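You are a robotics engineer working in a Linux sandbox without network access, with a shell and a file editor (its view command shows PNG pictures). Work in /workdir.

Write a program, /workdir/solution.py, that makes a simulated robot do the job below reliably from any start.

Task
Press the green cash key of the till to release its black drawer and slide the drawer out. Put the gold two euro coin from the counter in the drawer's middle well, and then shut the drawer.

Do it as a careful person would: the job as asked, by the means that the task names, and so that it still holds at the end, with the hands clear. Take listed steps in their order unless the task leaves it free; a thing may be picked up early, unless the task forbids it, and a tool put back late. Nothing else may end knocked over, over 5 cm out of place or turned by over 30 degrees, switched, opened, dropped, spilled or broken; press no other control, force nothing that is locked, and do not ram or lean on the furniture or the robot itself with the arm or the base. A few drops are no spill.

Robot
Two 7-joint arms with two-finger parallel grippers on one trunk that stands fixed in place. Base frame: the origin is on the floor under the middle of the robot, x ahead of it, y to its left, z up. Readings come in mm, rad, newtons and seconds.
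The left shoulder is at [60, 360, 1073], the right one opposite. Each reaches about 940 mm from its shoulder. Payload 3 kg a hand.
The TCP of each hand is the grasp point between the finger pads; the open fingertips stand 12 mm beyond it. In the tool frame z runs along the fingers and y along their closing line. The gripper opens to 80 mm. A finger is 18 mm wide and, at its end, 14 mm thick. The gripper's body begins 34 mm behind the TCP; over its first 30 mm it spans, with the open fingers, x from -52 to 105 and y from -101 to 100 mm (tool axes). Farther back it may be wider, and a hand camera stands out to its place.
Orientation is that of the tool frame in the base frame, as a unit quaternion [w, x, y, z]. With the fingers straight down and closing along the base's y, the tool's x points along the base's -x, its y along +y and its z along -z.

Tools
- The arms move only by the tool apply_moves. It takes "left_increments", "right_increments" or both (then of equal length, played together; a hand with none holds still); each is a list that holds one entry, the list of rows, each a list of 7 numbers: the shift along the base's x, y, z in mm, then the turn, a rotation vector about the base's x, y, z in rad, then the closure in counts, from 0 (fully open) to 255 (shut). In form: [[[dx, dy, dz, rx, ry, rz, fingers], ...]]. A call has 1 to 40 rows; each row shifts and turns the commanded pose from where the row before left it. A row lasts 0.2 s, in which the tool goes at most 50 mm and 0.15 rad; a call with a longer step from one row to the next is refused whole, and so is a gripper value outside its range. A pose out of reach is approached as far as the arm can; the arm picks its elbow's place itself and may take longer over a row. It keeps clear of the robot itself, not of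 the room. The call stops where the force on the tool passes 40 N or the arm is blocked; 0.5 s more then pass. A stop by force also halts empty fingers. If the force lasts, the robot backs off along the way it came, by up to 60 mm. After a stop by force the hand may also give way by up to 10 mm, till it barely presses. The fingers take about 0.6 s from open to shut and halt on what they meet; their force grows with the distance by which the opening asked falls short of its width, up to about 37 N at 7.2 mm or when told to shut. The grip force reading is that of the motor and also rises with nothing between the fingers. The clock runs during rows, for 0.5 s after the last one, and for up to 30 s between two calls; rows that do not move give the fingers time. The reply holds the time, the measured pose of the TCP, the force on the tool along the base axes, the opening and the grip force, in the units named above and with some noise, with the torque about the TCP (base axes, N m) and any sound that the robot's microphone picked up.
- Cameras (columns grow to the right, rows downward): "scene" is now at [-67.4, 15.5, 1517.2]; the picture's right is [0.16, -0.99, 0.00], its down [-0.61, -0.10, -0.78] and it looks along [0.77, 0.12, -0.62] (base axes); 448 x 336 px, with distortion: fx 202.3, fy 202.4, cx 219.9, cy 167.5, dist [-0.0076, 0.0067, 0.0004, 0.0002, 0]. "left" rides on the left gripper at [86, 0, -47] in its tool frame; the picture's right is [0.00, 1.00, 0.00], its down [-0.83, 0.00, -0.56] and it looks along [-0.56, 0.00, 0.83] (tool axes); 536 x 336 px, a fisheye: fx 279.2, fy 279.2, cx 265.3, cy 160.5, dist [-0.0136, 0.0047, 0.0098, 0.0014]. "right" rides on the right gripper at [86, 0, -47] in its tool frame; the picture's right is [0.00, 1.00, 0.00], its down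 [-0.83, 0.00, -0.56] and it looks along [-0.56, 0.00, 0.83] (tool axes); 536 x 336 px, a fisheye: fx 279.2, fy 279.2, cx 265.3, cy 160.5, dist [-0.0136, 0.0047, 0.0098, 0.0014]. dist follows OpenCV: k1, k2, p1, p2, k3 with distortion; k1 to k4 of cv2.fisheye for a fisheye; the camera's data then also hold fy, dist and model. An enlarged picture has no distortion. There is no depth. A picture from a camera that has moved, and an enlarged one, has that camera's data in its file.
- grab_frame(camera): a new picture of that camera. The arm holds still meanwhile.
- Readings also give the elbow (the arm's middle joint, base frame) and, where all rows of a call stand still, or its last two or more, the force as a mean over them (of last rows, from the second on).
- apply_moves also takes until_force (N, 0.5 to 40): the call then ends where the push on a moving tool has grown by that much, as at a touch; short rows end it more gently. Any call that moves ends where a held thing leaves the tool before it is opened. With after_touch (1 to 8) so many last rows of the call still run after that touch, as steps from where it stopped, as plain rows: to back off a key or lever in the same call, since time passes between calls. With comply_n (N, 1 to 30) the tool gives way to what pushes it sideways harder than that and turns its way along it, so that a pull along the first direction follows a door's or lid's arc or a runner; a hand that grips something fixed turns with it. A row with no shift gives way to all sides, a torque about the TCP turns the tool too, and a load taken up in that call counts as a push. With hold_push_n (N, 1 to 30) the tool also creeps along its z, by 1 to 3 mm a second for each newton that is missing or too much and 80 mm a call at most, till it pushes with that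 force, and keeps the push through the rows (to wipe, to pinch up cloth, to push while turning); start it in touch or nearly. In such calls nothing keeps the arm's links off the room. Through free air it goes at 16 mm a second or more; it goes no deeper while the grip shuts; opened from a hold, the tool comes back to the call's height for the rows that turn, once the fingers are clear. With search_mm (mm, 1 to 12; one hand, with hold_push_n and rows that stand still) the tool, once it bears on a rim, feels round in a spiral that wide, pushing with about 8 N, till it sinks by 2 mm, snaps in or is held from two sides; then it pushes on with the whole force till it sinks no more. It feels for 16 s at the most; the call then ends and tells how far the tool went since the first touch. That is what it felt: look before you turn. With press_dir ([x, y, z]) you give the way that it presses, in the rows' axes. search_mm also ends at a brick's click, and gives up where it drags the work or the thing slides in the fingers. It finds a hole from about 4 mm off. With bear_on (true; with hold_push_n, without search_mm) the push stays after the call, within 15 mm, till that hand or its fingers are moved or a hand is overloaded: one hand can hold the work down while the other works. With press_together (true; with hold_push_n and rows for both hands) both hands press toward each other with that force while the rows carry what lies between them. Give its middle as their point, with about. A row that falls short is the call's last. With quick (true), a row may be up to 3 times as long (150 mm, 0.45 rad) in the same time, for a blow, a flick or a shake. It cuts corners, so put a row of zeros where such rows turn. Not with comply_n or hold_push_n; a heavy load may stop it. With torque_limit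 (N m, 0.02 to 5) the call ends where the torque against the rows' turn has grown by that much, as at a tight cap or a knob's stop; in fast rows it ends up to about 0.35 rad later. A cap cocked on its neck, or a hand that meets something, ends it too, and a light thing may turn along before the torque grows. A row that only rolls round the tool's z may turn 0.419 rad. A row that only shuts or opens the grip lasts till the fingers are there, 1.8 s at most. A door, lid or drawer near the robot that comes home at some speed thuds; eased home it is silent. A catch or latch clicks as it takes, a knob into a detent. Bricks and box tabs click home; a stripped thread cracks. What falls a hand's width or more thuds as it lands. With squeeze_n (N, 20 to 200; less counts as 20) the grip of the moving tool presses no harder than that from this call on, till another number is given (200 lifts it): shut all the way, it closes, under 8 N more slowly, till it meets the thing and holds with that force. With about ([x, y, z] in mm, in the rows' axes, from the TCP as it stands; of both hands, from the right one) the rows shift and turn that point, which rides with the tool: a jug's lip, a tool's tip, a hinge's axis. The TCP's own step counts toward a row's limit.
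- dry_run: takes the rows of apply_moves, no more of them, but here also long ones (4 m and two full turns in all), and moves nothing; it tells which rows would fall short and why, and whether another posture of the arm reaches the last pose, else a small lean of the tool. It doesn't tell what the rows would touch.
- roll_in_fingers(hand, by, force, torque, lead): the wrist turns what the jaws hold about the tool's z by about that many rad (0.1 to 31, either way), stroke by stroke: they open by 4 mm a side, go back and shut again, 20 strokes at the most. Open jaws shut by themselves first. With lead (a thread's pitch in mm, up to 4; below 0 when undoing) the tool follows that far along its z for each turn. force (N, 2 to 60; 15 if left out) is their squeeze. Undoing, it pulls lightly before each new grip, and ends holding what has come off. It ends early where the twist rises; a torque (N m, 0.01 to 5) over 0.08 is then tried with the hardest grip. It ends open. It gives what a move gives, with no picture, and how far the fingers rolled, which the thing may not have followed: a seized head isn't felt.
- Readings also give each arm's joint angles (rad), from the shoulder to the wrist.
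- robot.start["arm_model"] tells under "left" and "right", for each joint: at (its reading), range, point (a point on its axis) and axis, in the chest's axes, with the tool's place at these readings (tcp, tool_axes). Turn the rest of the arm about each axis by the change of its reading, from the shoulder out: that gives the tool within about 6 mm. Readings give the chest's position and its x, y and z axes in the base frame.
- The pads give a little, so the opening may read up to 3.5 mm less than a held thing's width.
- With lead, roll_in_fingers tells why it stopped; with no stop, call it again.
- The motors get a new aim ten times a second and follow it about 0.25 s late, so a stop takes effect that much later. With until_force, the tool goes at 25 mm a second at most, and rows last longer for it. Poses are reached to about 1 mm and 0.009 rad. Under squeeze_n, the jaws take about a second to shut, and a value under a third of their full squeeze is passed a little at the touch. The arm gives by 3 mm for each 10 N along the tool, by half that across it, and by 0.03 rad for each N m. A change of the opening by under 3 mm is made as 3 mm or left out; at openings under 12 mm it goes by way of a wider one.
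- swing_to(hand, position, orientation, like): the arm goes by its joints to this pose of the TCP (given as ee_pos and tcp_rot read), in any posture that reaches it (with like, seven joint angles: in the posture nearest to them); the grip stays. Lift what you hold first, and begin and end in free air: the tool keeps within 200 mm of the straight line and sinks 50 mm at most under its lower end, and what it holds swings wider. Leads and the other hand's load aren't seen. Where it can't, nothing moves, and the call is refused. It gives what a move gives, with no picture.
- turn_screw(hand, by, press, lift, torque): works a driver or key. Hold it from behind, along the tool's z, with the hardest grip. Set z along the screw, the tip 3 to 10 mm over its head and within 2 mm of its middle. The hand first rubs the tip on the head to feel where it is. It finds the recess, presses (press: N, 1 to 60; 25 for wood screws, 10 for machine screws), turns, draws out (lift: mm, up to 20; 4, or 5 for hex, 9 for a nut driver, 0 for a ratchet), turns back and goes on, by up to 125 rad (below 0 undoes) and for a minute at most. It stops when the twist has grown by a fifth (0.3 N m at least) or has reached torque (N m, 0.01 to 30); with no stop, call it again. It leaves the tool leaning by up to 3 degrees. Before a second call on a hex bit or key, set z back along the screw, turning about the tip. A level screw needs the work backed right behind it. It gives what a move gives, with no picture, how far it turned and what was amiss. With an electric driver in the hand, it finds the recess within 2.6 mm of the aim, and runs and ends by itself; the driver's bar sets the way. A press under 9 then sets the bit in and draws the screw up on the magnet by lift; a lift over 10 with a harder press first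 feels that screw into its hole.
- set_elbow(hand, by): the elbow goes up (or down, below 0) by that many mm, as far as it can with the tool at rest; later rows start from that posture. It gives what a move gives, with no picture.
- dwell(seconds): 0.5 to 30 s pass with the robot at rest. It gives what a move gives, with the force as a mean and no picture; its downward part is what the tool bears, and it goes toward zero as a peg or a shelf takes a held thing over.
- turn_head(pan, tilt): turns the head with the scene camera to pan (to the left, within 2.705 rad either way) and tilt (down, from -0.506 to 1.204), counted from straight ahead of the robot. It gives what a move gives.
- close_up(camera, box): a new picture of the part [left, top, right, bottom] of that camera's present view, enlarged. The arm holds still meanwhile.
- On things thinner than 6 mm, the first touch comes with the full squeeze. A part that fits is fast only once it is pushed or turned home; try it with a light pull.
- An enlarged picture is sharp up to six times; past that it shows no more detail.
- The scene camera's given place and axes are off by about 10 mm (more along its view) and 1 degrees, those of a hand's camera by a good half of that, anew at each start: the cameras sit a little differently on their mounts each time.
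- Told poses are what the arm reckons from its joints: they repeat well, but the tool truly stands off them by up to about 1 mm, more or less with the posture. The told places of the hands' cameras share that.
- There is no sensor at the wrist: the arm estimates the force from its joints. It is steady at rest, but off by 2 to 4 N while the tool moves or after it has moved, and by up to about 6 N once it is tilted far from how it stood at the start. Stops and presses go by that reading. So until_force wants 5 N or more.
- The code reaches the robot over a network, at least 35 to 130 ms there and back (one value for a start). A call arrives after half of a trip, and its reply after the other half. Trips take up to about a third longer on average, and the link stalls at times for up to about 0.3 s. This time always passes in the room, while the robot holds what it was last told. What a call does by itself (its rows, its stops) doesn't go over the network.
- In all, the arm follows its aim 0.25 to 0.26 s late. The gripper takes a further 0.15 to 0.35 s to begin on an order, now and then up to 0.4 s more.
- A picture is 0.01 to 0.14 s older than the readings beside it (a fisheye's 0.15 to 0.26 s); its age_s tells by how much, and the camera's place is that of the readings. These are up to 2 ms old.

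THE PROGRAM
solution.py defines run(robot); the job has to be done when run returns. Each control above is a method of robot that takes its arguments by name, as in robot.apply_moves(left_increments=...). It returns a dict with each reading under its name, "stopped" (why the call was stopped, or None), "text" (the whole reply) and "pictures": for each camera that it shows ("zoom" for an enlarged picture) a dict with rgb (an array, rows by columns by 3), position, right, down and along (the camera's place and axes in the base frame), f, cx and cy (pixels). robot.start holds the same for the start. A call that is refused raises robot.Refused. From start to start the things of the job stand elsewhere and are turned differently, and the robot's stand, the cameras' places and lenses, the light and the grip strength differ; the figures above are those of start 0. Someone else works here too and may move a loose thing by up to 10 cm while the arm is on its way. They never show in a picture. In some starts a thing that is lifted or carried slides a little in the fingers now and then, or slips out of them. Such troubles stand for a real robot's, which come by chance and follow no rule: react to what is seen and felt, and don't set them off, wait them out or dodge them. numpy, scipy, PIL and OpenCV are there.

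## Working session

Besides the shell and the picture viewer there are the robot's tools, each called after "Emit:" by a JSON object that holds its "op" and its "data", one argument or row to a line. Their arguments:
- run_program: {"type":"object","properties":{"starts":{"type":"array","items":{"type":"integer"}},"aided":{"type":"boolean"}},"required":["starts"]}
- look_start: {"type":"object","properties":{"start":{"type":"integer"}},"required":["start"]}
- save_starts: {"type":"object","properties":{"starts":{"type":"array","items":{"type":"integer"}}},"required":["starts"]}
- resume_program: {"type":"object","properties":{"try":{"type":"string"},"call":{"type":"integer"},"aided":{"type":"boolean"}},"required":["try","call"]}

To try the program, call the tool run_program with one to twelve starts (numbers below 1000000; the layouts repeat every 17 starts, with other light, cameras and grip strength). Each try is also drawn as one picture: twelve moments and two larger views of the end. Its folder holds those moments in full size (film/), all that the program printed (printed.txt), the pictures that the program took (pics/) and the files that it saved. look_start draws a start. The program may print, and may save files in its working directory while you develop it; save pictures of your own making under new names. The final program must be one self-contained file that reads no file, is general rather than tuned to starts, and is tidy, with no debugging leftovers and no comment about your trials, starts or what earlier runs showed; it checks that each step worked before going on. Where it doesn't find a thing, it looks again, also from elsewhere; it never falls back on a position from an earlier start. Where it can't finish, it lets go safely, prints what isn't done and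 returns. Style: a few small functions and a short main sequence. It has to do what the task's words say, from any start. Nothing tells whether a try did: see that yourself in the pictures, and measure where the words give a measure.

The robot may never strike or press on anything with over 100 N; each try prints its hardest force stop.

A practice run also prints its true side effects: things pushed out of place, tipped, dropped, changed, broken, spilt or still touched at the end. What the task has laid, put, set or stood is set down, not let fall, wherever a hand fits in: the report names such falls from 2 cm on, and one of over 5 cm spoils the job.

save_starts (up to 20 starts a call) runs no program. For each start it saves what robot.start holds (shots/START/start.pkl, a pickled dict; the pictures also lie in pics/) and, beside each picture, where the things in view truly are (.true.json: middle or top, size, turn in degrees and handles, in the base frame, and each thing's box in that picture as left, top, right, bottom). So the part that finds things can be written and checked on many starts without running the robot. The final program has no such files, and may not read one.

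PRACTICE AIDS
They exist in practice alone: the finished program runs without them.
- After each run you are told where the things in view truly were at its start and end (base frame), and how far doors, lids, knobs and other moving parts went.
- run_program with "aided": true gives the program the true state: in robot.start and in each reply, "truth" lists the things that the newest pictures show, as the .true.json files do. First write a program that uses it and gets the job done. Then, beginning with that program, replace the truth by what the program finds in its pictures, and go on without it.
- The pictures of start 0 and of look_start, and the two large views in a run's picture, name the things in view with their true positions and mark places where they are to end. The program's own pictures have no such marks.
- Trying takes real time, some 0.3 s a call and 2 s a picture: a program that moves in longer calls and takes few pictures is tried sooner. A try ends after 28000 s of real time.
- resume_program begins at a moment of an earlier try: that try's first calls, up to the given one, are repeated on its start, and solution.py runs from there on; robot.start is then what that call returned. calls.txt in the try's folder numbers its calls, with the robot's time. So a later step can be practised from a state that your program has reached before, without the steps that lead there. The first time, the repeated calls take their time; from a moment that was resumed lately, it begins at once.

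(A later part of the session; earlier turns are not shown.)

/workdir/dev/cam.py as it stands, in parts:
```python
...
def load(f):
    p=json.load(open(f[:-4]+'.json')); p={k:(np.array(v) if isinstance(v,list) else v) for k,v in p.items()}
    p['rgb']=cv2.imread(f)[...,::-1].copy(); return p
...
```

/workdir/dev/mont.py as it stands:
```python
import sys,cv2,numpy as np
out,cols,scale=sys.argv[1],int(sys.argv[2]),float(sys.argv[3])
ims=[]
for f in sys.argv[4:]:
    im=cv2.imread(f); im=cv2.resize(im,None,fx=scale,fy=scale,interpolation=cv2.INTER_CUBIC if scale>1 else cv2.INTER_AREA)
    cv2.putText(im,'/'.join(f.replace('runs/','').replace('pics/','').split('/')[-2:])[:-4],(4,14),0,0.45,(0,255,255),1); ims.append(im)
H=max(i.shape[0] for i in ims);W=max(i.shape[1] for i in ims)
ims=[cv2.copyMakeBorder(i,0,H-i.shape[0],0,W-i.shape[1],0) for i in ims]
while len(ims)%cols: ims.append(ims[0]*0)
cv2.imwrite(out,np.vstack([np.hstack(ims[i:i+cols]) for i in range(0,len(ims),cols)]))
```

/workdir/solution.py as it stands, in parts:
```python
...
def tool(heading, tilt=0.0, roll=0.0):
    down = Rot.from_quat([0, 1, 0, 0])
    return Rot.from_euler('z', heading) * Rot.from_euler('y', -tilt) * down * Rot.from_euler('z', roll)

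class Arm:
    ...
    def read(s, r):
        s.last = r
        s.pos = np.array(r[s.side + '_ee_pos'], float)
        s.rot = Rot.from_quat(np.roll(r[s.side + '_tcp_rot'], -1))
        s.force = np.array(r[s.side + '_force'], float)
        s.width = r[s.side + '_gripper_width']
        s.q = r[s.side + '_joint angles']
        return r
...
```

Emit:
{"op": "run_program", "data": {
  "starts": [0,11],
  "aided": true
}}

```text
start 0: the program ran to its end; ended at 37 s after 23 calls; force stops 0; side effects: none; picture: runs/006_start0/film.png
truly, at the start (base frame, mm): cash key middle [891.0, -8.0, 994.0], slid to -0.0 (shut 0.0, open 4.0); cash drawer middle [905.0, 109.0, 884.0], slid to 0.0 (shut 0.0, open 220.0); two euro coin middle [366.0, 51.0, 851.0], turned -86.0 degrees; screw cap middle [568.0, 516.0, 1010.0], turned -86.0 degrees; drum tap middle [910.0, 425.0, 1160.0], turned to 0.0 degrees (shut 0.0, open 90.0); card reader five key middle [523.0, 297.0, 881.0], slid to -0.0 (shut 0.0, open 2.0); card reader enter key middle [494.0, 274.0, 875.0], slid to -0.0 (shut 0.0, open 2.0); card reader middle [563.0, 305.0, 876.0], turned -78.0 degrees; card reader cancel key middle [488.0, 306.0, 875.0], slid to -0.0 (shut 0.0, open 2.0)
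truly, at the end (base frame, mm): cash key middle [891.0, -8.0, 994.0], slid to -0.0 (shut 0.0, open 4.0); cash drawer middle [834.0, 104.0, 884.0], slid to 70.6 (shut 0.0, open 220.0); two euro coin middle [366.0, 51.0, 851.0], turned -86.0 degrees; middle coin well top [779.0, 100.0, 864.0], turned -86.0 degrees; zero key middle [883.0, 108.0, 994.0], slid to -0.0 (shut 0.0, open 4.0); double zero key middle [885.0, 72.0, 994.0], slid to -0.0 (shut 0.0, open 4.0); till power switch middle [892.0, 199.0, 992.0], turned to -8.0 degrees (shut 8.0, open -8.0); one key middle [923.0, 111.0, 994.0], slid to -0.0 (shut 0.0, open 4.0); two key middle [925.0, 75.0, 994.0], slid to -0.0 (shut 0.0, open 4.0); three key middle [928.0, 39.0, 994.0], slid to -0.0 (shut 0.0, open 4.0); twenty cent coin middle [785.0, 0.0, 865.0], turned -86.0 degrees; two cent coin middle [791.0, 186.0, 865.0], turned -86.0 degrees; card key middle [931.0, -5.0, 994.0], slid to -0.0 (shut 0.0, open 4.0); four key middle [963.0, 113.0, 994.0], slid to -0.0 (shut 0.0, open 4.0); five key middle [965.0, 78.0, 994.0], slid to -0.0 (shut 0.0, open 4.0); six key middle [968.0, 42.0, 994.0], slid to -0.0 (shut 0.0, open 4.0)
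truly, parts that move: cash key slides from 0 (shut) to 4 (open) mm: -0 at the start, -0 to 4 on the way, -0 at the end; cash drawer slides from 0 (shut) to 220 (open) mm: 0 at the start, 0 to 71.5 on the way, 70.6 at the end; drum tap turns from 0 (shut) to 90 (open) degrees: 0 at the start, 0 to 0 on the way, 0 at the end; card reader five key slides from 0 (shut) to 2 (open) mm: -0 at the start, -0 to -0 on the way, -0 at the end; card reader enter key slides from 0 (shut) to 2 (open) mm: -0 at the start, -0 to -0 on the way, -0 at the end; card reader cancel key slides from 0 (shut) to 2 (open) mm: -0 at the start, -0 to -0 on the way, -0 at the end; double zero key slides from 0 (shut) to 4 (open) mm: -0 at the start, -0 to -0 on the way, -0 at the end; zero key slides from 0 (shut) to 4 (open) mm: -0 at the start, -0 to -0 on the way, -0 at the end
go right [ 719.4   35.9 1180. ] -> [ 718.7   35.7 1180.5] rot err 0.004 [ 0.8  0.3 -0.5] [0.379, 0.422, 0.237, 1.382, -0.311, 0.883, -1.061] None 3.8
go right [ 858.2   -9.2 1102.7] -> [ 857.4   -8.1 1102.4] rot err 0.005 [-0.2  0.2 -0.6] [0.086, 0.798, 0.468, 1.211, -0.668, 0.38, -2.742] None 8.1
go right [ 888.2   -9.2 1027.7] -> [ 889.6  -10.6 1027.8] rot err 0.005 [ 0.7  1.  -1.1] [0.122, 1.011, 0.445, 1.026, -0.679, 0.351, -2.798] None 10.1
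go right [ 888.2   -9.2 1004.7] -> [ 887.4   -9.3 1008.6] rot err 0.009 [ 0.4 -0.5  4.8] [0.133, 1.026, 0.414, 1.044, -0.702, 0.3, -2.761] None 13.1
HEARD click
go right [ 888.2   -9.2 1052.7] -> [ 888.8   -9.2 1048.2] rot err 0.007 [ 0.3  0.3 -2.1] [0.124, 0.986, 0.454, 1.018, -0.67, 0.389, -2.798] None 14.1
go right [ 736.5   77.2 1080. ] -> [ 735.2   78.4 1080.7] rot err 0.005 [-0.3  0.1 -0.5] [0.986, 0.585, -0.499, 1.569, -0.646, 0.323, -0.435] None 17.9
go right [735.1  97.2 940. ] -> [735.7  97.2 939.9] rot err 0.002 [ 0.2  0.9 -0.2] [1.223, 0.995, -0.881, 1.522, -0.826, 0.044, 0.127] None 19.5
go right [750.1  98.2 921. ] -> [750.   97.8 920.8] rot err 0.004 [0.5 0.  1.4] [1.171, 1.052, -0.852, 1.449, -0.805, 0.047, 0.12] None 20.7
go right [767.   99.4 921. ] -> [763.   99.2 921.2] rot err 0.002 [-0.5  2.4  0.2] [1.117, 1.063, -0.808, 1.388, -0.791, 0.07, 0.079] stopped in row 9 (right hand): the force on the tool changed by as much as was asked; the commanded pose now lies on the row's line, as far along as the tool got 23.1
STATE touch -0.0 [-12.    0.    5.2] 20.1 0.1 [-0.5  2.4  0.2] None
STATE shut -0.0 [-12.2  -0.    5. ] 9.9 37.3 [-0.9  1.3 -1.5] None
STATE pull 23.2 [-35.6  -0.1   5.1] 9.9 37.0 [ 0.7 -0.5 -0.9] None
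STATE pull 47.7 [-60.   -0.4   5. ] 9.9 37.0 [-1.2 -0.8  0.3] None
STATE pull 71.5 [-83.9  -0.3   4.9] 9.9 36.9 [2.  0.9 0.2] None
go right [666.3  92.1 936. ] -> [666.   91.8 935.9] rot err None [-1.2  1.1  0.1] [1.513, 1.009, -1.107, 1.78, -0.862, -0.059, 0.302] None 32.0
go right [ 655.3   91.5 1080. ] -> [ 655.7   91.2 1080.2] rot err None [-0.2  1.  -1.6] [1.524, 0.588, -1.025, 1.829, -0.894, 0.176, -0.002] None 33.4
go right [ 715.1   95.8 1080. ] -> [ 713.    95.1 1079.4] rot err 0.048 [-0.4  0.9 -0.8] [0.749, 1.044, -0.419, 0.478, 0.283, 1.56, 0.454] None 37.2
STATE look 70.6 [-62.2  -0.5 163.4] 23.8 0.1 [-0.4  0.9 -0.8] None

start 11: the program ran to its end; ended at 36 s after 23 calls; force stops 0; side effects: none; picture: runs/006_start11/film.png
truly, at the start (base frame, mm): cash key middle [917.0, -17.0, 994.0], slid to -0.0 (shut 0.0, open 4.0); cash drawer middle [927.0, 101.0, 884.0], slid to 0.0 (shut 0.0, open 220.0); two euro coin middle [390.0, 25.0, 851.0], turned -84.0 degrees; screw cap middle [577.0, 497.0, 1010.0], turned -84.0 degrees; card reader five key middle [539.0, 276.0, 881.0], slid to -0.0 (shut 0.0, open 2.0); card reader enter key middle [512.0, 252.0, 875.0], slid to -0.0 (shut 0.0, open 2.0); card reader cancel key middle [504.0, 284.0, 875.0], slid to -0.0 (shut 0.0, open 2.0); card reader middle [579.0, 286.0, 876.0], turned -76.0 degrees; desk bell middle [379.0, 275.0, 881.0], turned -84.0 degrees; screw cap middle [588.0, 589.0, 1010.0], turned -84.0 degrees; bank card middle [454.0, 132.0, 850.0], turned -72.0 degrees; empty refill bottle middle [577.0, 497.0, 932.0], turned -84.0 degrees; dip dish middle [489.0, -15.0, 865.0], turned -84.0 degrees
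truly, at the end (base frame, mm): cash key middle [917.0, -17.0, 994.0], slid to -0.0 (shut 0.0, open 4.0); cash drawer middle [856.0, 93.0, 884.0], slid to 71.3 (shut 0.0, open 220.0); two euro coin middle [390.0, 25.0, 851.0], turned -84.0 degrees; middle coin well top [800.0, 88.0, 864.0], turned -84.0 degrees; zero key middle [905.0, 98.0, 994.0], slid to -0.0 (shut 0.0, open 4.0); double zero key middle [909.0, 63.0, 994.0], slid to -0.0 (shut 0.0, open 4.0); till power switch middle [911.0, 190.0, 992.0], turned to -8.0 degrees (shut 8.0, open -8.0); one key middle [945.0, 103.0, 994.0], slid to -0.0 (shut 0.0, open 4.0); two key middle [948.0, 67.0, 994.0], slid to -0.0 (shut 0.0, open 4.0); three key middle [952.0, 31.0, 994.0], slid to -0.0 (shut 0.0, open 4.0); twenty cent coin middle [809.0, -12.0, 865.0], turned -84.0 degrees; two cent coin middle [810.0, 174.0, 865.0], turned -84.0 degrees; card key middle [957.0, -13.0, 994.0], slid to -0.0 (shut 0.0, open 4.0); four key middle [984.0, 107.0, 994.0], slid to -0.0 (shut 0.0, open 4.0); five key middle [988.0, 71.0, 994.0], slid to -0.0 (shut 0.0, open 4.0); six key middle [992.0, 35.0, 994.0], slid to -0.0 (shut 0.0, open 4.0)
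truly, parts that move: cash key slides from 0 (shut) to 4 (open) mm: -0 at the start, -0 to 4 on the way, -0 at the end; cash drawer slides from 0 (shut) to 220 (open) mm: 0 at the start, 0 to 71.3 on the way, 71.3 at the end; card reader five key slides from 0 (shut) to 2 (open) mm: -0 at the start, -0 to -0 on the way, -0 at the end; card reader enter key slides from 0 (shut) to 2 (open) mm: -0 at the start, -0 to -0 on the way, -0 at the end; card reader cancel key slides from 0 (shut) to 2 (open) mm: -0 at the start, -0 to -0 on the way, -0 at the end; double zero key slides from 0 (shut) to 4 (open) mm: -0 at the start, -0 to -0 on the way, -0 at the end; zero key slides from 0 (shut) to 4 (open) mm: -0 at the start, -0 to -0 on the way, -0 at the end; three key slides from 0 (shut) to 4 (open) mm: -0 at the start, -0 to -0 on the way, -0 at the end
go right [ 743.5   21.1 1180. ] -> [ 744.2   21.9 1181. ] rot err 0.002 [1.3 1.8 0.2] [0.321, 0.482, 0.278, 1.3, -0.307, 0.904, -1.134] None 3.9
go right [ 884.1  -18.1 1102.7] -> [ 883.7  -18.6 1103.9] rot err 0.002 [-1.9  0.2  0.2] [0.093, 0.897, 0.492, 1.044, -0.653, 0.457, -2.808] None 7.4
go right [ 914.1  -18.1 1027.7] -> [ 913.3  -17.6 1026.3] rot err 0.002 [2.  0.5 0.4] [0.154, 1.133, 0.466, 0.81, -0.653, 0.438, -2.868] None 8.8
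go right [ 914.1  -18.1 1004.7] -> [ 914.3  -18.  1008.4] rot err 0.007 [-0.2 -0.2  6.6] [0.159, 1.161, 0.452, 0.805, -0.661, 0.403, -2.857] None 11.5
HEARD click
go right [ 914.1  -18.1 1052.7] -> [ 914.1  -18.  1047.5] rot err 0.012 [ 0.8  0.9 -0.7] [0.159, 1.122, 0.483, 0.771, -0.634, 0.496, -2.899] None 12.5
go right [ 759.3   63.  1080. ] -> [ 760.3   61.7 1082.2] rot err 0.009 [ 1.  -0.1 -1.3] [0.84, 0.597, -0.375, 1.515, -0.677, 0.314, -0.482] None 16.0
go right [757.2  82.9 940. ] -> [757.3  83.1 939.3] rot err 0.002 [ 0.2  0.3 -1.6] [1.14, 1.009, -0.852, 1.47, -0.867, -0.009, 0.119] None 18.1
go right [772.1  84.4 921. ] -> [772.1  84.7 920.6] rot err 0.002 [-0.3  0.8 -0.3] [1.082, 1.066, -0.815, 1.386, -0.846, 0.003, 0.103] None 20.0
go right [789.   86.2 921. ] -> [785.7  86.7 921.3] rot err 0.002 [-1.8 -0.4 -1.7] [1.018, 1.077, -0.754, 1.316, -0.827, 0.035, 0.047] stopped in row 9 (right hand): the force on the tool changed by as much as was asked; the commanded pose now lies on the row's line, as far along as the tool got 22.5
STATE touch -0.0 [-11.3   0.9   5.3] 20.1 0.1 [-1.8 -0.4 -1.7] None
STATE shut -0.0 [-11.7   0.8   4.8] 9.7 33.7 [-3.5 -1.1 -1.3] None
STATE pull 22.8 [-34.6   0.9   4.7] 9.7 33.5 [ 2.1  1.1 -1. ] None
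STATE pull 46.9 [-58.7   0.9   4.8] 9.7 34.1 [ 1.6  1.4 -0.6] None
STATE pull 70.7 [-82.4   1.1   4.9] 9.7 33.9 [ 3.5 -1.2 -0.5] None
go right [689.   76.9 935.8] -> [688.8  76.6 935.6] rot err None [0.9 1.2 0.1] [1.45, 1.049, -1.126, 1.742, -0.881, -0.148, 0.309] None 31.3
go right [ 677.6   74.6 1080. ] -> [ 677.    74.8 1080.6] rot err None [ 0.3  0.2 -0.8] [1.424, 0.583, -0.979, 1.806, -0.941, 0.11, -0.012] None 32.6
go right [ 737.3   80.8 1080. ] -> [ 730.6   78.7 1079.8] rot err 0.147 [3.3 0.7 0.6] [0.71, 1.04, -0.346, 0.48, 0.178, 1.527, 0.328] None 36.2
STATE look 71.3 [-66.9  -1.4 163.8] 23.6 0.0 [3.3 0.7 0.6] None
```

```bash
cd /workdir; P=runs/006_start0; python3 dev/mont.py pics/a.png 2 1.2 $(ls $P/pics/*right.png | sed -n '2p;3p;6p;7p') $(ls $P/film/*.png | sed -n '9p;11p')
```

```text
(no output)
```

View /workdir/pics/a.png

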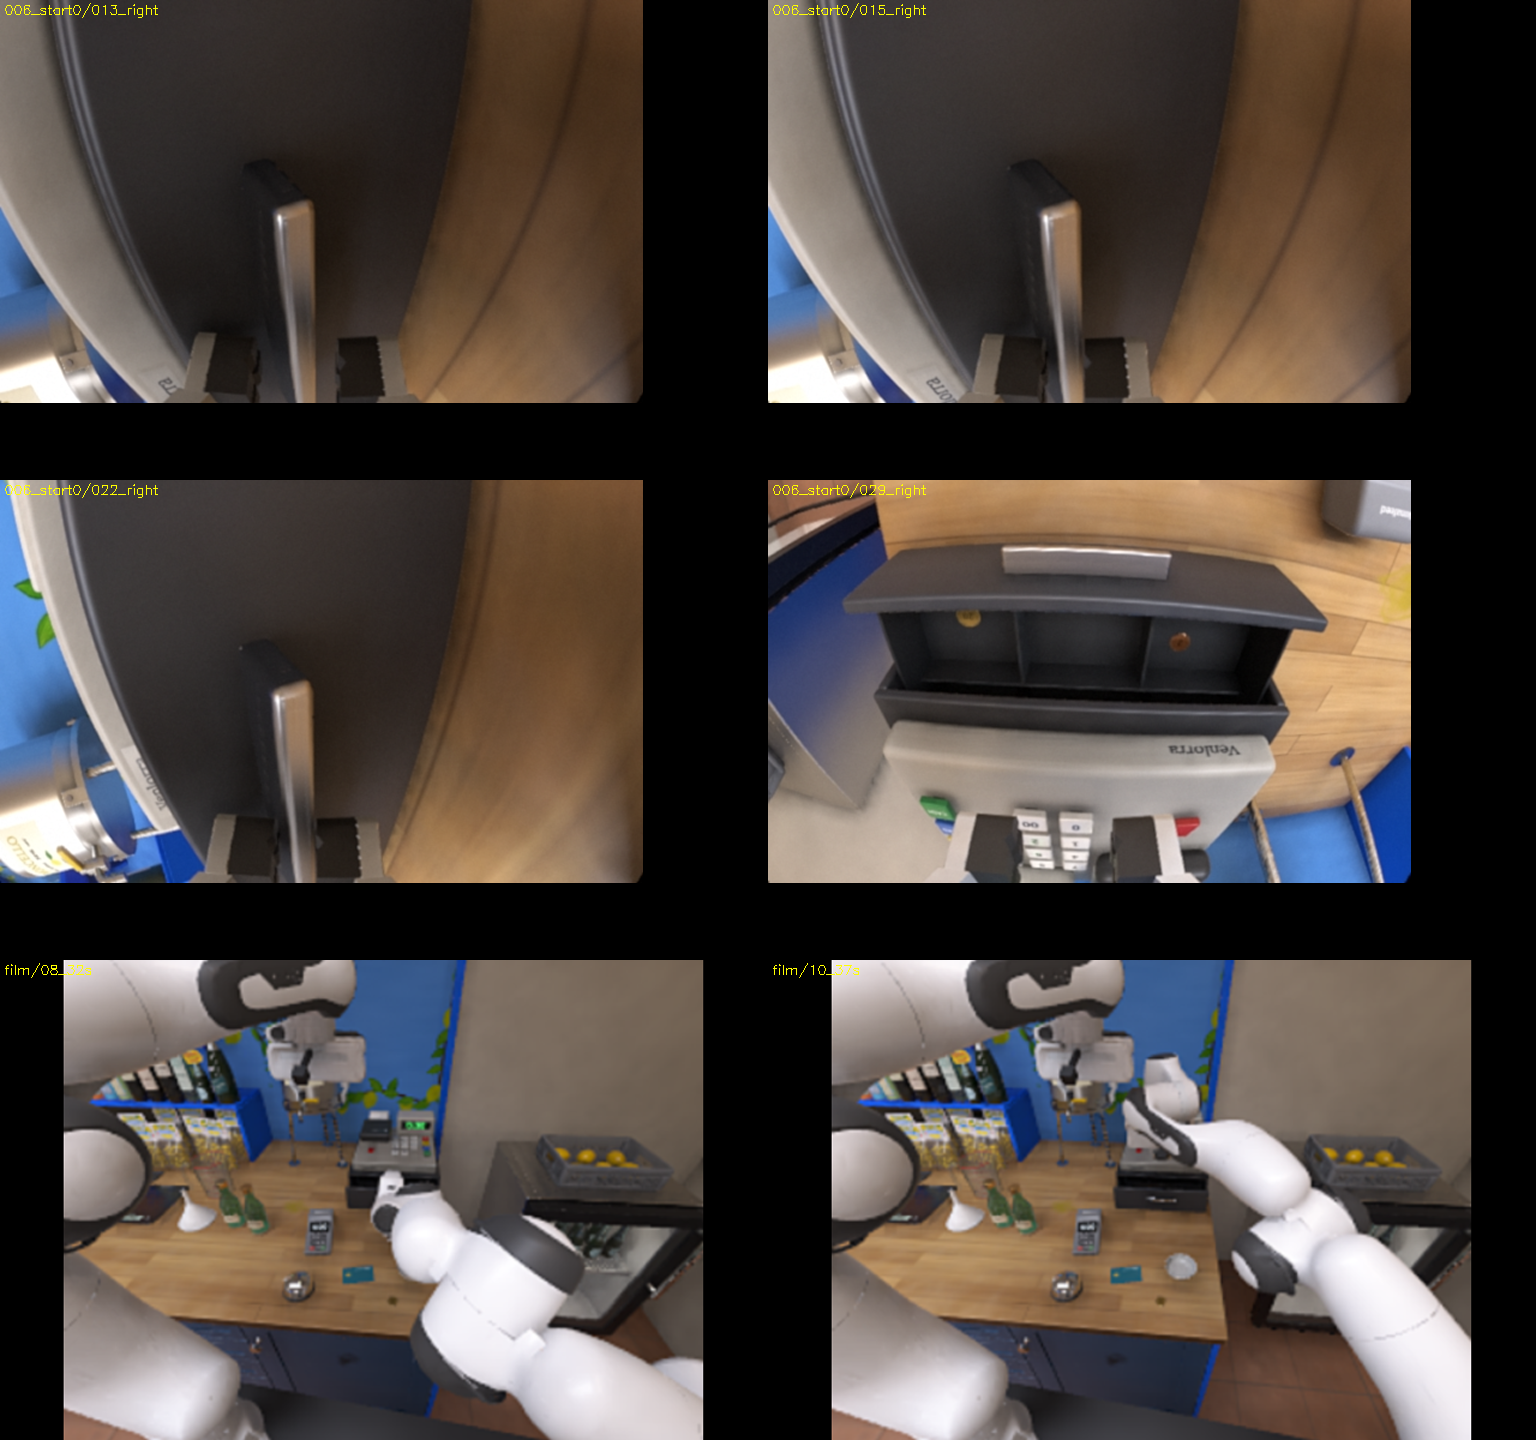

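```bash
cd /workdir; cat > main.py <<'E'
"""Open the till with its cash key, put the two euro coin in the middle well, shut the drawer.

Lengths are in mm. The till's frame has its origin on the counter under the middle of the shut
drawer's front; x runs into the till, y to its left and z up. A tool attitude is given as
(heading, tilt from straight down, roll), where roll pi puts the hand camera on the far side.
"""
import itertools

import cv2
import numpy as np
from scipy import ndimage
from scipy.optimize import least_squares
from scipy.spatial.transform import Rotation as Rot

# The till's shape. The coloured keys run green, blue, yellow, red from the front.
KEYS = np.array([[98.0 + 40 * i, -116, 144] for i in range(4)])
KEY_HUES = [(140, 40), (220, 25), (48, 16), (0, 18)]
KEY_SIZE, KEY_TOP = 28, 148
TAB_DEPTH, TAB_Z = 18, 66
FRONT_TOP, FRONT_HALF = 94, 160
WELL, WELL_HALF = np.array([64.0, 0, 14]), 46
TAB_PULL, FULL_PULL = 100, 214
COIN_RADIUS, COIN_THICK = 12.9, 2.2

# The robot's shape.
SHOULDERS = {"left": np.array([60.0, 360, 1073]), "right": np.array([60.0, -360, 1073])}
TIP, FINGER_HALF = 12, 9
UP = np.array([0.0, 0, 1])


class Trouble(Exception):
    """A step did not work."""


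class Till:
    """The till's place in the base frame and how far its drawer stands out."""

    def __init__(self, pose):
        self.pose, self.yaw, self.out = np.array(pose), pose[3], 0.0
        self.turn = Rot.from_euler("z", self.yaw)

    def at(self, point):
        return self.pose[:3] + self.turn.apply(point)

    def local(self, point):
        return self.turn.inv().apply(point - self.pose[:3])


class Arm:
    """One arm with its hand camera."""

    def __init__(self, robot, side):
        self.robot, self.side, self.sign = robot, side, 1 if side == "left" else -1
        self.attitude, self.mount, self.closure = np.zeros(3), np.zeros(6), 0
        self.read(robot.start)

    def read(self, reply):
        self.pos = np.array(reply[self.side + "_ee_pos"], float)
        self.rot = Rot.from_quat(np.roll(reply[self.side + "_tcp_rot"], -1))
        self.width = reply[self.side + "_gripper_width"]
        self.clicked = "click" in str(reply.get("heard"))
        return reply["stopped"]

    def rotation(self, attitude):
        heading, tilt, roll = attitude
        return Rot.from_euler("ZYZ", [heading, np.pi - tilt, self.sign * roll])

    def bearing(self, point):
        x, y, _ = point - SHOULDERS[self.side]
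        return np.arctan2(y, x)

    def play(self, steps, **options):
        rows = [[*map(float, step), self.closure] for step in steps]
        return self.read(self.robot.apply_moves(**{self.side + "_increments": [rows]}, **options))

    def move(self, pos, attitude=None, step=40, **options):
        """Go along a straight line; return why the move was stopped, or None."""
        begin = self.attitude
        change = np.zeros(3) if attitude is None else attitude - begin
        slack = (self.rotation(begin).inv() * self.rot).as_rotvec()
        shift, turn = pos - self.pos, np.abs(change).sum() + np.linalg.norm(slack)
        count = int(min(40, 1 + max(np.linalg.norm(shift) / step, turn / 0.14)))
        parts = np.linspace(0, 1, count + 1)
        path = [self.rotation(begin + t * change) * Rot.from_rotvec((1 - t) * slack) for t in parts]
        stopped = self.play([[*shift / count, *(b * a.inv()).as_rotvec()]
                             for a, b in zip(path, path[1:])], **options)
        reached = parts[np.argmin([(r.inv() * self.rot).magnitude() for r in path])]
        self.attitude = begin + (reached if stopped else 1) * change
        return stopped

    def go(self, pos, attitude=None, step=40):
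        """Move through free air and make sure of arriving."""
        stopped = self.move(pos, attitude, step)
        if stopped or np.linalg.norm(self.pos - pos) > 12:
            raise Trouble(f"the {self.side} hand fell short: {stopped or 'out of reach'}")

    def feel(self, pos, force):
        """Creep toward pos; tell whether something was met with that force."""
        return bool(self.move(pos, step=2, until_force=force))

    def grip(self, opening, **options):
        self.closure = round(255 * (1 - opening / 80))
        self.play(np.zeros((1, 6)), **options)

    def snap(self):
        self.play(np.zeros((1, 6)))
        return self.robot.grab_frame(camera=self.side)["pictures"][self.side]

    def look(self):
        return remount(self.snap(), self.mount)


# ---------------------------------------------------------------- seeing

def axes(pic):
    return np.array([pic["right"], pic["down"], pic["along"]])


def remount(pic, mount):
    """The picture with its camera shifted and turned on its mount."""
    right, down, along = Rot.from_rotvec(mount[3:]).as_matrix() @ axes(pic)
    position = pic["position"] + mount[:3] @ axes(pic)
    return dict(pic, position=position, right=right, down=down, along=along)


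def project(pic, points):
    """Pixels of base-frame points in a fisheye or an enlarged picture."""
    x, y, z = np.moveaxis((points - pic["position"]) @ axes(pic).T, -1, 0)
    if pic.get("model") == "fisheye":
        radius = np.hypot(x, y) + 1e-9
        angle = np.arctan2(radius, z)
        scale = angle * np.polyval([*pic["dist"][::-1], 1], angle ** 2) / radius
    else:
        scale = 1 / z
    return np.stack([pic["cx"] + pic["f"] * x * scale,
                     pic["cy"] + pic.get("fy", pic["f"]) * y * scale], -1)


def plan_view(pic, centre, half, yaw=0.0, cell=1.0):
    """The level plane round centre seen from above: colours, where they are known, and places."""
    ticks = np.arange(-half, half + cell / 2, cell)
    grid = np.stack(np.meshgrid(ticks, ticks, [0], indexing="ij"), -1)[:, :, 0]
    places = centre + grid @ Rot.from_euler("z", yaw).as_matrix().T
    pixels = project(pic, places).astype(np.float32)
    seen = ((pixels >= 1) & (pixels <= np.array(pic["rgb"].shape[1::-1]) - 2)).all(-1)
    rgb = cv2.remap(pic["rgb"].astype(np.float32) / 255, pixels, None, cv2.INTER_LINEAR)
    return rgb, seen, places


def coloured(rgb, hue, spread, saturation):
    h, s, v = cv2.split(cv2.cvtColor(cv2.GaussianBlur(rgb, (0, 0), 0.8), cv2.COLOR_RGB2HSV))
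    return (np.abs((h - hue + 180) % 360 - 180) < spread) & (s > saturation) & (v > 0.1)


def wooden(rgb):
    return coloured(rgb, 28, 22, 0.25)


def key_blobs(rgb, seen, places, hue):
    """The middles of the key-sized patches of one colour."""
    labels, count = ndimage.label(ndimage.binary_fill_holes(coloured(rgb, *hue, 0.35)))
    cell = np.linalg.norm(places[0, 1] - places[0, 0])
    sizes = np.bincount(labels.ravel()) * (cell / KEY_SIZE) ** 2
    cut = set(labels[~seen])
    return [places[labels == i].mean(0) for i in range(1, count + 1)
            if 0.25 < sizes[i] < 4 and i not in cut]


def find_keys(pic, centre, half):
    """The pixels of the four coloured keys and the till's pose that they suggest, or None."""
    view = plan_view(pic, centre, half, cell=half / 250)
    greens, blues, yellows, reds = (key_blobs(*view, hue) for hue in KEY_HUES)
    length, best, found = np.linalg.norm(KEYS[3] - KEYS[0]), 0.06, None
    for green, red in itertools.product(greens, reds):
        span = np.linalg.norm(red - green)
        if not 0.6 < span / length < 1.6:
            continue
        for blue, yellow in itertools.product(blues, yellows):
            row = np.array([green, blue, yellow, red])
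            misfit = np.abs(row - np.linspace(green, red, 4)).max() / span
            if misfit < best:
                yaw = np.arctan2(*(red - green)[1::-1])
                key = pic["position"] + (green - pic["position"]) * length / span
                origin = key - Rot.from_euler("z", yaw).apply(KEYS[0])
                best, found = misfit, (project(pic, row), Till([*origin, yaw]))
    return found


def fit_till(sightings, till):
    """The till's pose and the camera's mounting error that explain all sightings of the keys."""
    def misses(x):
        keys = Till(x[:4]).at(KEYS)
        pixels = [project(remount(pic, x[4:]), keys) - seen for pic, seen in sightings]
        return np.r_[np.ravel(pixels) / 0.5, x[4:] / [6, 6, 10, 0.01, 0.01, 0.01]]

    fit = least_squares(misses, np.r_[till.pose, np.zeros(6)], loss="soft_l1", x_scale="jac")
    return Till(fit.x[:4]), fit.x[4:], np.sqrt(np.mean(fit.fun ** 2))


def find_coin(pic, centre, half):
    """The foot of the gold disc of the coin's size on the level plane round centre, or None."""
    rgb, seen, places = plan_view(pic, centre + COIN_THICK * UP, half + 20)
    r, g, b = cv2.split(np.log(cv2.GaussianBlur(rgb, (0, 0), 1.0) + 0.03))
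    tone = np.dstack([g, 4 * (r - g), 2 * (g - b)])
    steps = []
    for angle in np.linspace(0, 2 * np.pi, 24, endpoint=False):
        way = np.array([np.cos(angle), np.sin(angle)])
        inner, outer, beyond = (np.roll(tone, np.round(way * (COIN_RADIUS + d)).astype(int), (0, 1))
                                for d in (-2.5, 3, 7))
        steps.append(np.linalg.norm(inner - outer, axis=2) - np.linalg.norm(outer - beyond, axis=2))
    gold = ndimage.uniform_filter(coloured(rgb, 42, 20, 0.3).astype(float), 17) > 0.7
    whole = ndimage.minimum_filter(seen, 33, mode="constant")
    score = np.sort(steps, axis=0)[3:12].mean(0) * (gold & whole)
    best = np.unravel_index(score.argmax(), score.shape)
    return places[best] - COIN_THICK * UP if score[best] > 0.1 else None


def drawer_out(pic, till):
    """How far the drawer stands out, from where the counter shows beyond the top of its front."""
    rgb, seen, places = plan_view(pic, till.at([-110, 100, FRONT_TOP]), 150, till.yaw)
    strip = slice(115, 186)
    wood, seen = wooden(rgb)[:, strip].mean(1), seen[:, strip].all(1)
    edge = np.convolve(wood, np.r_[-np.ones(8), np.ones(8)] / 8, "same")
    edge *= ndimage.minimum_filter(seen, 17, mode="constant")
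    if edge.max() < 0.6:
        raise Trouble("the drawer's front is not in sight")
    return -till.local(places[edge.argmax(), 150])[0]


# ---------------------------------------------------------------- the till

def spot_till(robot):
    """Look round with the head for the till's coloured keys."""
    for pan, tilt in itertools.product((0, 0.3, -0.3, 0.6, -0.6), (0.5, 0.7)):
        robot.turn_head(pan=pan, tilt=tilt)
        pic = robot.close_up(camera="scene", box=[150, 112, 298, 223])["pictures"]["zoom"]
        reach = (1000 - pic["position"][2]) / pic["along"][2]
        found = find_keys(pic, pic["position"] + reach * pic["along"], 450)
        if found:
            return found[1]
    raise Trouble("the till was not found")


def choose_arm(robot, till):
    """The arm nearer to the cash key; the other one makes room."""
    near, far = sorted(SHOULDERS, key=lambda side: np.linalg.norm(till.at(KEYS[0]) - SHOULDERS[side]))
    idle = Arm(robot, far)
    idle.move(SHOULDERS[far] + [400, idle.sign * 60, 260])
    return Arm(robot, near)


def survey(arm, till):
    """Measure the till and calibrate the hand camera from several views of the keys."""
    sightings = []
    for back, aside, above, swing, tilt, roll in ((190, 0, 190, 0, 0.3, 0), (70, 60, 130, 0, 0.6, 1.6),
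                                                  (60, 0, 170, 0, 0.85, 2.7), (20, 0, 85, 0, 0.85, np.pi)):
        key = till.at(KEYS[0])
        heading = arm.bearing(key)
        offset = Rot.from_euler("z", heading).apply([-back, arm.sign * aside, above])
        arm.go(key + offset, [heading + arm.sign * swing, tilt, roll])
        pic = arm.snap()
        found = find_keys(pic, till.at(KEYS.mean(0)), 200)
        if found:
            sightings.append((pic, found[0]))
            till, arm.mount, misfit = fit_till(sightings, found[1])
    if len(sightings) < 3 or misfit > 3:
        raise Trouble("the till could not be measured")
    return till


def press_cash_key(arm, till):
    """Press the green key with the lowest edge of the shut fingertips till it clicks."""
    key = till.at([*KEYS[0, :2], KEY_TOP])
    attitude = [arm.bearing(key), 0.85, np.pi]
    touch = key - arm.rotation(attitude).apply([-FINGER_HALF, 0, TIP])
    arm.grip(0)
    arm.go(touch + till.turn.apply([-20, 0, 60]), attitude)
    for force in (8, 16, 30):
        arm.go(touch + 12 * UP, step=20)
        arm.feel(touch - (8 + force / 2) * UP, force)
        if arm.clicked:
            arm.go(touch + till.turn.apply([-10, 0, 60]))
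            return
    raise Trouble("the cash key did not click")


def pull_tab(arm, till):
    """Pinch the drawer's tab, as level as the counter lets the hand lie, and draw it part way."""
    height = TAB_Z + 5
    arm.go(till.at([-60, 0, 230]), [till.yaw, np.radians(60), np.pi / 2])
    arm.grip(20)
    arm.go(till.at([-50, 0, height + 20]))
    arm.go(till.at([-36, 0, height]), step=8)
    arm.feel(till.at([-15, 0, height]), 6)
    arm.grip(0)
    held = till.local(arm.pos)
    stuck = arm.width < 5 or arm.feel(till.at(held - [12, 0, 0]), 26)
    if not stuck:
        arm.go(till.at(held - [TAB_PULL, 0, 0]), step=8)
    arm.grip(22)
    arm.go(arm.pos + till.turn.apply([-25, 0, 12]), step=15)
    arm.go(arm.pos + 150 * UP)


def measure_drawer(arm, till, expected):
    """Look down on the drawer's front and note how far it stands out."""
    arm.go(till.at([-expected - 30, 20, 215]), [till.yaw, 0.55, np.pi])
    till.out = drawer_out(arm.look(), till)
    return till.out


def hook_drawer(arm, till):
    """Reach behind the front of the part-open drawer and slide it out."""
    attitude = [till.yaw, 0.25, np.pi]
    arm.grip(0)
    arm.go(till.at([32 - till.out, 0, FRONT_TOP + 50]), attitude)
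    arm.go(till.at([32 - till.out, 0, FRONT_TOP - 3]), step=15)
    arm.go(till.at([20 - FULL_PULL, 0, FRONT_TOP - 3]), step=8)
    arm.go(till.at([35 - FULL_PULL, 0, FRONT_TOP + 50]), step=20)


def open_drawer(arm, till):
    press_cash_key(arm, till)
    pull_tab(arm, till)
    measure_drawer(arm, till, TAB_PULL)
    hook_drawer(arm, till)
    measure_drawer(arm, till, FULL_PULL)


def shut_drawer(arm, till):
    """Push the drawer's front beside the tab till the drawer is home."""
    attitude = [till.yaw, 0.6, np.pi]
    edge = arm.rotation(attitude).apply([FINGER_HALF, 0, TIP])

    def pushing(out, height=65):
        return till.at([-out, arm.sign * 78, height]) - edge

    arm.go(pushing(till.out + 25, 170), attitude)
    arm.grip(0)
    arm.go(pushing(till.out + 25), step=25)
    arm.go(pushing(15), step=9)
    arm.feel(pushing(-12), 15)
    arm.go(pushing(40), step=20)
    arm.go(pushing(40, 170))
    measure_drawer(arm, till, 0)


# ---------------------------------------------------------------- the coin

def pick_coin(arm, till):
    arm.go(till.at([-430, 0, 220]), [till.yaw, 0.45, np.pi])
    arm.grip(44)
    coin = find_coin(arm.look(), till.at([-400, 0, 0]), 200)
    for height in (90, 35):
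        if coin is None:
            raise Trouble("no coin")
        arm.go(coin + height * UP, [till.yaw, 0, np.pi])
        coin = find_coin(arm.look(), coin, 60)
    arm.go(coin + (TIP + 8) * UP, step=10)
    arm.feel(coin + (TIP - 8) * UP, 6)
    arm.grip(0)
    arm.go(arm.pos + 20 * UP, step=5)


def place_coin(arm, till):
    spot = till.at(WELL + [10 - till.out, 0, 0])
    arm.go(arm.pos + 100 * UP, step=20)
    arm.go(spot + 118 * UP, step=20)
    arm.look()
    arm.go(spot + 60 * UP, step=15)
    arm.feel(spot + (TIP - 8) * UP, 6)
    arm.grip(36)
    arm.go(spot + 118 * UP, step=15)
    find_coin(arm.look(), spot, 50)
    arm.go(spot + 160 * UP, [till.yaw, 0.3, np.pi])
    find_coin(arm.look(), spot, 50)


def run(robot):
    till = spot_till(robot)
    arm = choose_arm(robot, till)
    till = survey(arm, till)
    open_drawer(arm, till)
    pick_coin(arm, till)
    place_coin(arm, till)
    shut_drawer(arm, till)
E
cat > dev/trace.py <<'E'


# ---- development tracing (appended to main.py, not part of the final program)
import time as _time
def _log(*a):
    with open('log.txt', 'a') as f: print(*a, file=f)
np.set_printoptions(precision=1, suppress=True, linewidth=200)
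_T = [None]
_play = Arm.play
def _p(self, steps, **o):
    _r = self.read
    box = {}
    def rd(r): box['r'] = r; return _r(r)
    self.read = rd
    try: s = _play(self, steps, **o)
    finally: del self.read
    r = box['r']
    _log(f"  {r['time']:6.1f} {self.side[0]} n={len(steps)}", _T[0].local(self.pos) if _T[0] else self.pos, 'w', self.width, 'F', r[self.side + '_force'], o or '', r.get('heard') or '', (s or '')[:90], 'q', np.array(r[self.side + '_joint angles']), 'el', np.round(r[self.side + '_elbow']))
    return s
Arm.play = _p
def _fmt(r):
    if isinstance(r, Till): _T[0] = r; return f'Till(key={r.at(KEYS[0])} tab={r.at([-10, 0, 66])} yaw={r.yaw:.4f})'
    if isinstance(r, tuple): return ' '.join(_fmt(x) for x in r)
    if isinstance(r, np.ndarray): return str(np.round(r, 3 if r.shape == (6,) else 1).tolist())
    return str(r)
def _wrap(n):
    f = globals()[n]
    def g(*a, **k):
        if not n.startswith(('find', 'fit', 'drawer_out')): _log('>', n)
        t = _time.process_time()
        try: r = f(*a, **k)
        except Exception as e: _log('!', n, repr(e)); raise
        if r is not None or n.startswith('find'): _log('=', n, _fmt(r), f'({_time.process_time() - t:.1f}s)')
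        return r
    globals()[n] = g
import types as _ty
for _n, _f in list(globals().items()):
    if isinstance(_f, _ty.FunctionType) and _n[0] != '_' and _n not in ('axes', 'remount', 'project', 'plan_view', 'coloured', 'wooden', 'key_blobs', 'least_squares', 'run', 'holds_coin'): _wrap(_n)
E
cat main.py dev/trace.py > solution.py
cat > /tmp/t.py <<'E'
import sys; sys.path.insert(0,'/workdir'); sys.path.insert(0,'/workdir/dev')
import main as m, base, pickle, numpy as np
class R: start=pickle.load(open('/workdir/shots/0/start.pkl','rb'))
a=m.Arm(R,'right'); print((a.rotation([.3,.5,1.]).inv()*base.tool(.3,.5,-1.)).magnitude())
for i in range(17):
    s=pickle.load(open(f'/workdir/shots/{i}/start.pkl','rb'))
    o=[]
    for c in('scene','left','right'):
        f=m.find_keys(s['pictures'][c],np.array([900,0,1000.]),450); o.append(f and (np.round(f[1].at(m.KEYS[0])).tolist(),round(f[1].yaw,2)))
    print(i,o)
E
python3 /tmp/t.py
```

```text
2.6376925378252274e-16
0 [None, ([879.0, 0.0, 1002.0], np.float64(0.1)), ([877.0, -18.0, 1017.0], np.float64(0.06))]
1 [None, None, ([834.0, -35.0, 998.0], np.float64(0.08))]
2 [None, None, ([838.0, -69.0, 1002.0], np.float64(-0.01))]
3 [None, None, ([892.0, -71.0, 999.0], np.float64(0.05))]
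4 [None, None, ([916.0, -108.0, 980.0], np.float64(-0.08))]
5 [None, None, ([846.0, -19.0, 1001.0], np.float64(-0.08))]
6 [None, None, ([819.0, -101.0, 994.0], np.float64(-0.08))]
7 [None, None, ([906.0, 14.0, 972.0], np.float64(0.07))]
8 [None, None, ([902.0, -203.0, 1004.0], np.float64(-0.1))]
9 [None, None, ([852.0, 108.0, 981.0], np.float64(0.07))]
10 [None, None, ([883.0, -189.0, 1013.0], np.float64(-0.09))]
11 [None, None, ([913.0, -10.0, 987.0], np.float64(0.11))]
12 [([785.0, -36.0, 1024.0], np.float64(0.02)), ([837.0, -26.0, 1007.0], np.float64(-0.01)), None]
13 [None, ([820.0, -94.0, 1005.0], np.float64(-0.08)), ([817.0, -126.0, 1005.0], np.float64(-0.07))]
14 [None, ([872.0, -45.0, 983.0], np.float64(-0.12)), ([858.0, -32.0, 1010.0], np.float64(-0.11))]
15 [None, None, ([831.0, -109.0, 993.0], np.float64(0.03))]
16 [None, None, ([904.0, -75.0, 1008.0], np.float64(-0.01))]
```

Emit:
{"op": "run_program", "data": {
  "starts": [0]
}}

```text
start 0: the program ran to its end; ended at 112 s after 79 calls; force stops 1, the hardest at 40 N; side effects: none; picture: runs/007_start0/film.png
truly, at the start (base frame, mm): cash key middle [891.0, -8.0, 994.0], slid to -0.0 (shut 0.0, open 4.0); cash drawer middle [905.0, 109.0, 884.0], slid to 0.0 (shut 0.0, open 220.0); two euro coin middle [366.0, 51.0, 851.0], turned -86.0 degrees; screw cap middle [568.0, 516.0, 1010.0], turned -86.0 degrees; drum tap middle [910.0, 425.0, 1160.0], turned to 0.0 degrees (shut 0.0, open 90.0); card reader five key middle [523.0, 297.0, 881.0], slid to -0.0 (shut 0.0, open 2.0); card reader enter key middle [494.0, 274.0, 875.0], slid to -0.0 (shut 0.0, open 2.0); card reader middle [563.0, 305.0, 876.0], turned -78.0 degrees; card reader cancel key middle [488.0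, 306.0, 875.0], slid to -0.0 (shut 0.0, open 2.0)
truly, at the end (base frame, mm): cash key middle [891.0, -8.0, 994.0], slid to -0.0 (shut 0.0, open 4.0); cash drawer middle [905.0, 109.0, 884.0], slid to -0.0 (shut 0.0, open 220.0); two euro coin middle [875.0, 108.0, 865.0], turned -87.0 degrees; zero key middle [883.0, 108.0, 994.0], slid to -0.0 (shut 0.0, open 4.0); double zero key middle [885.0, 72.0, 994.0], slid to -0.0 (shut 0.0, open 4.0); till power switch middle [892.0, 199.0, 992.0], turned to -8.0 degrees (shut 8.0, open -8.0); one key middle [923.0, 111.0, 994.0], slid to -0.0 (shut 0.0, open 4.0); two key middle [925.0, 75.0, 994.0], slid to -0.0 (shut 0.0, open 4.0); three key middle [928.0, 39.0, 994.0], slid to -0.0 (shut 0.0, open 4.0); four key middle [963.0, 113.0, 994.0], slid to -0.0 (shut 0.0, open 4.0); five key middle [965.0, 78.0, 994.0], slid to -0.0 (shut 0.0, open 4.0); card key middle [931.0, -5.0, 994.0], slid to -0.0 (shut 0.0, open 4.0); six key middle [968.0, 42.0, 994.0], slid to -0.0 (shut 0.0, open 4.0); seven key middle [1003.0, 116.0, 994.0], slid to -0.0 (shut 0.0, open 4.0); plus key middle [971.0, -2.0, 994.0], slid to -0.0 (shut 0.0, open 4.0); eight key middle [1005.0, 80.0, 994.0], slid to -0.0 (shut 0.0, open 4.0)
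truly, parts that move: cash key slides from 0 (shut) to 4 (open) mm: -0 at the start, -0 to 3.8 on the way, -0 at the end; cash drawer slides from 0 (shut) to 220 (open) mm: 0 at the start, 0 to 215.7 on the way, -0 at the end; drum tap turns from 0 (shut) to 90 (open) degrees: 0 at the start, 0 to 0 on the way, 0 at the end; card reader five key slides from 0 (shut) to 2 (open) mm: -0 at the start, -0 to -0 on the way, -0 at the end; card reader enter key slides from 0 (shut) to 2 (open) mm: -0 at the start, -0 to -0 on the way, -0 at the end; card reader cancel key slides from 0 (shut) to 2 (open) mm: -0 at the start, -0 to -0 on the way, -0 at the end; double zero key slides from 0 (shut) to 4 (open) mm: -0 at the start, -0 to -0 on the way, -0 at the end; card key slides from 0 (shut) to 4 (open) mm: -0 at the start, -0 to -0 on the way, -0 at the end
```

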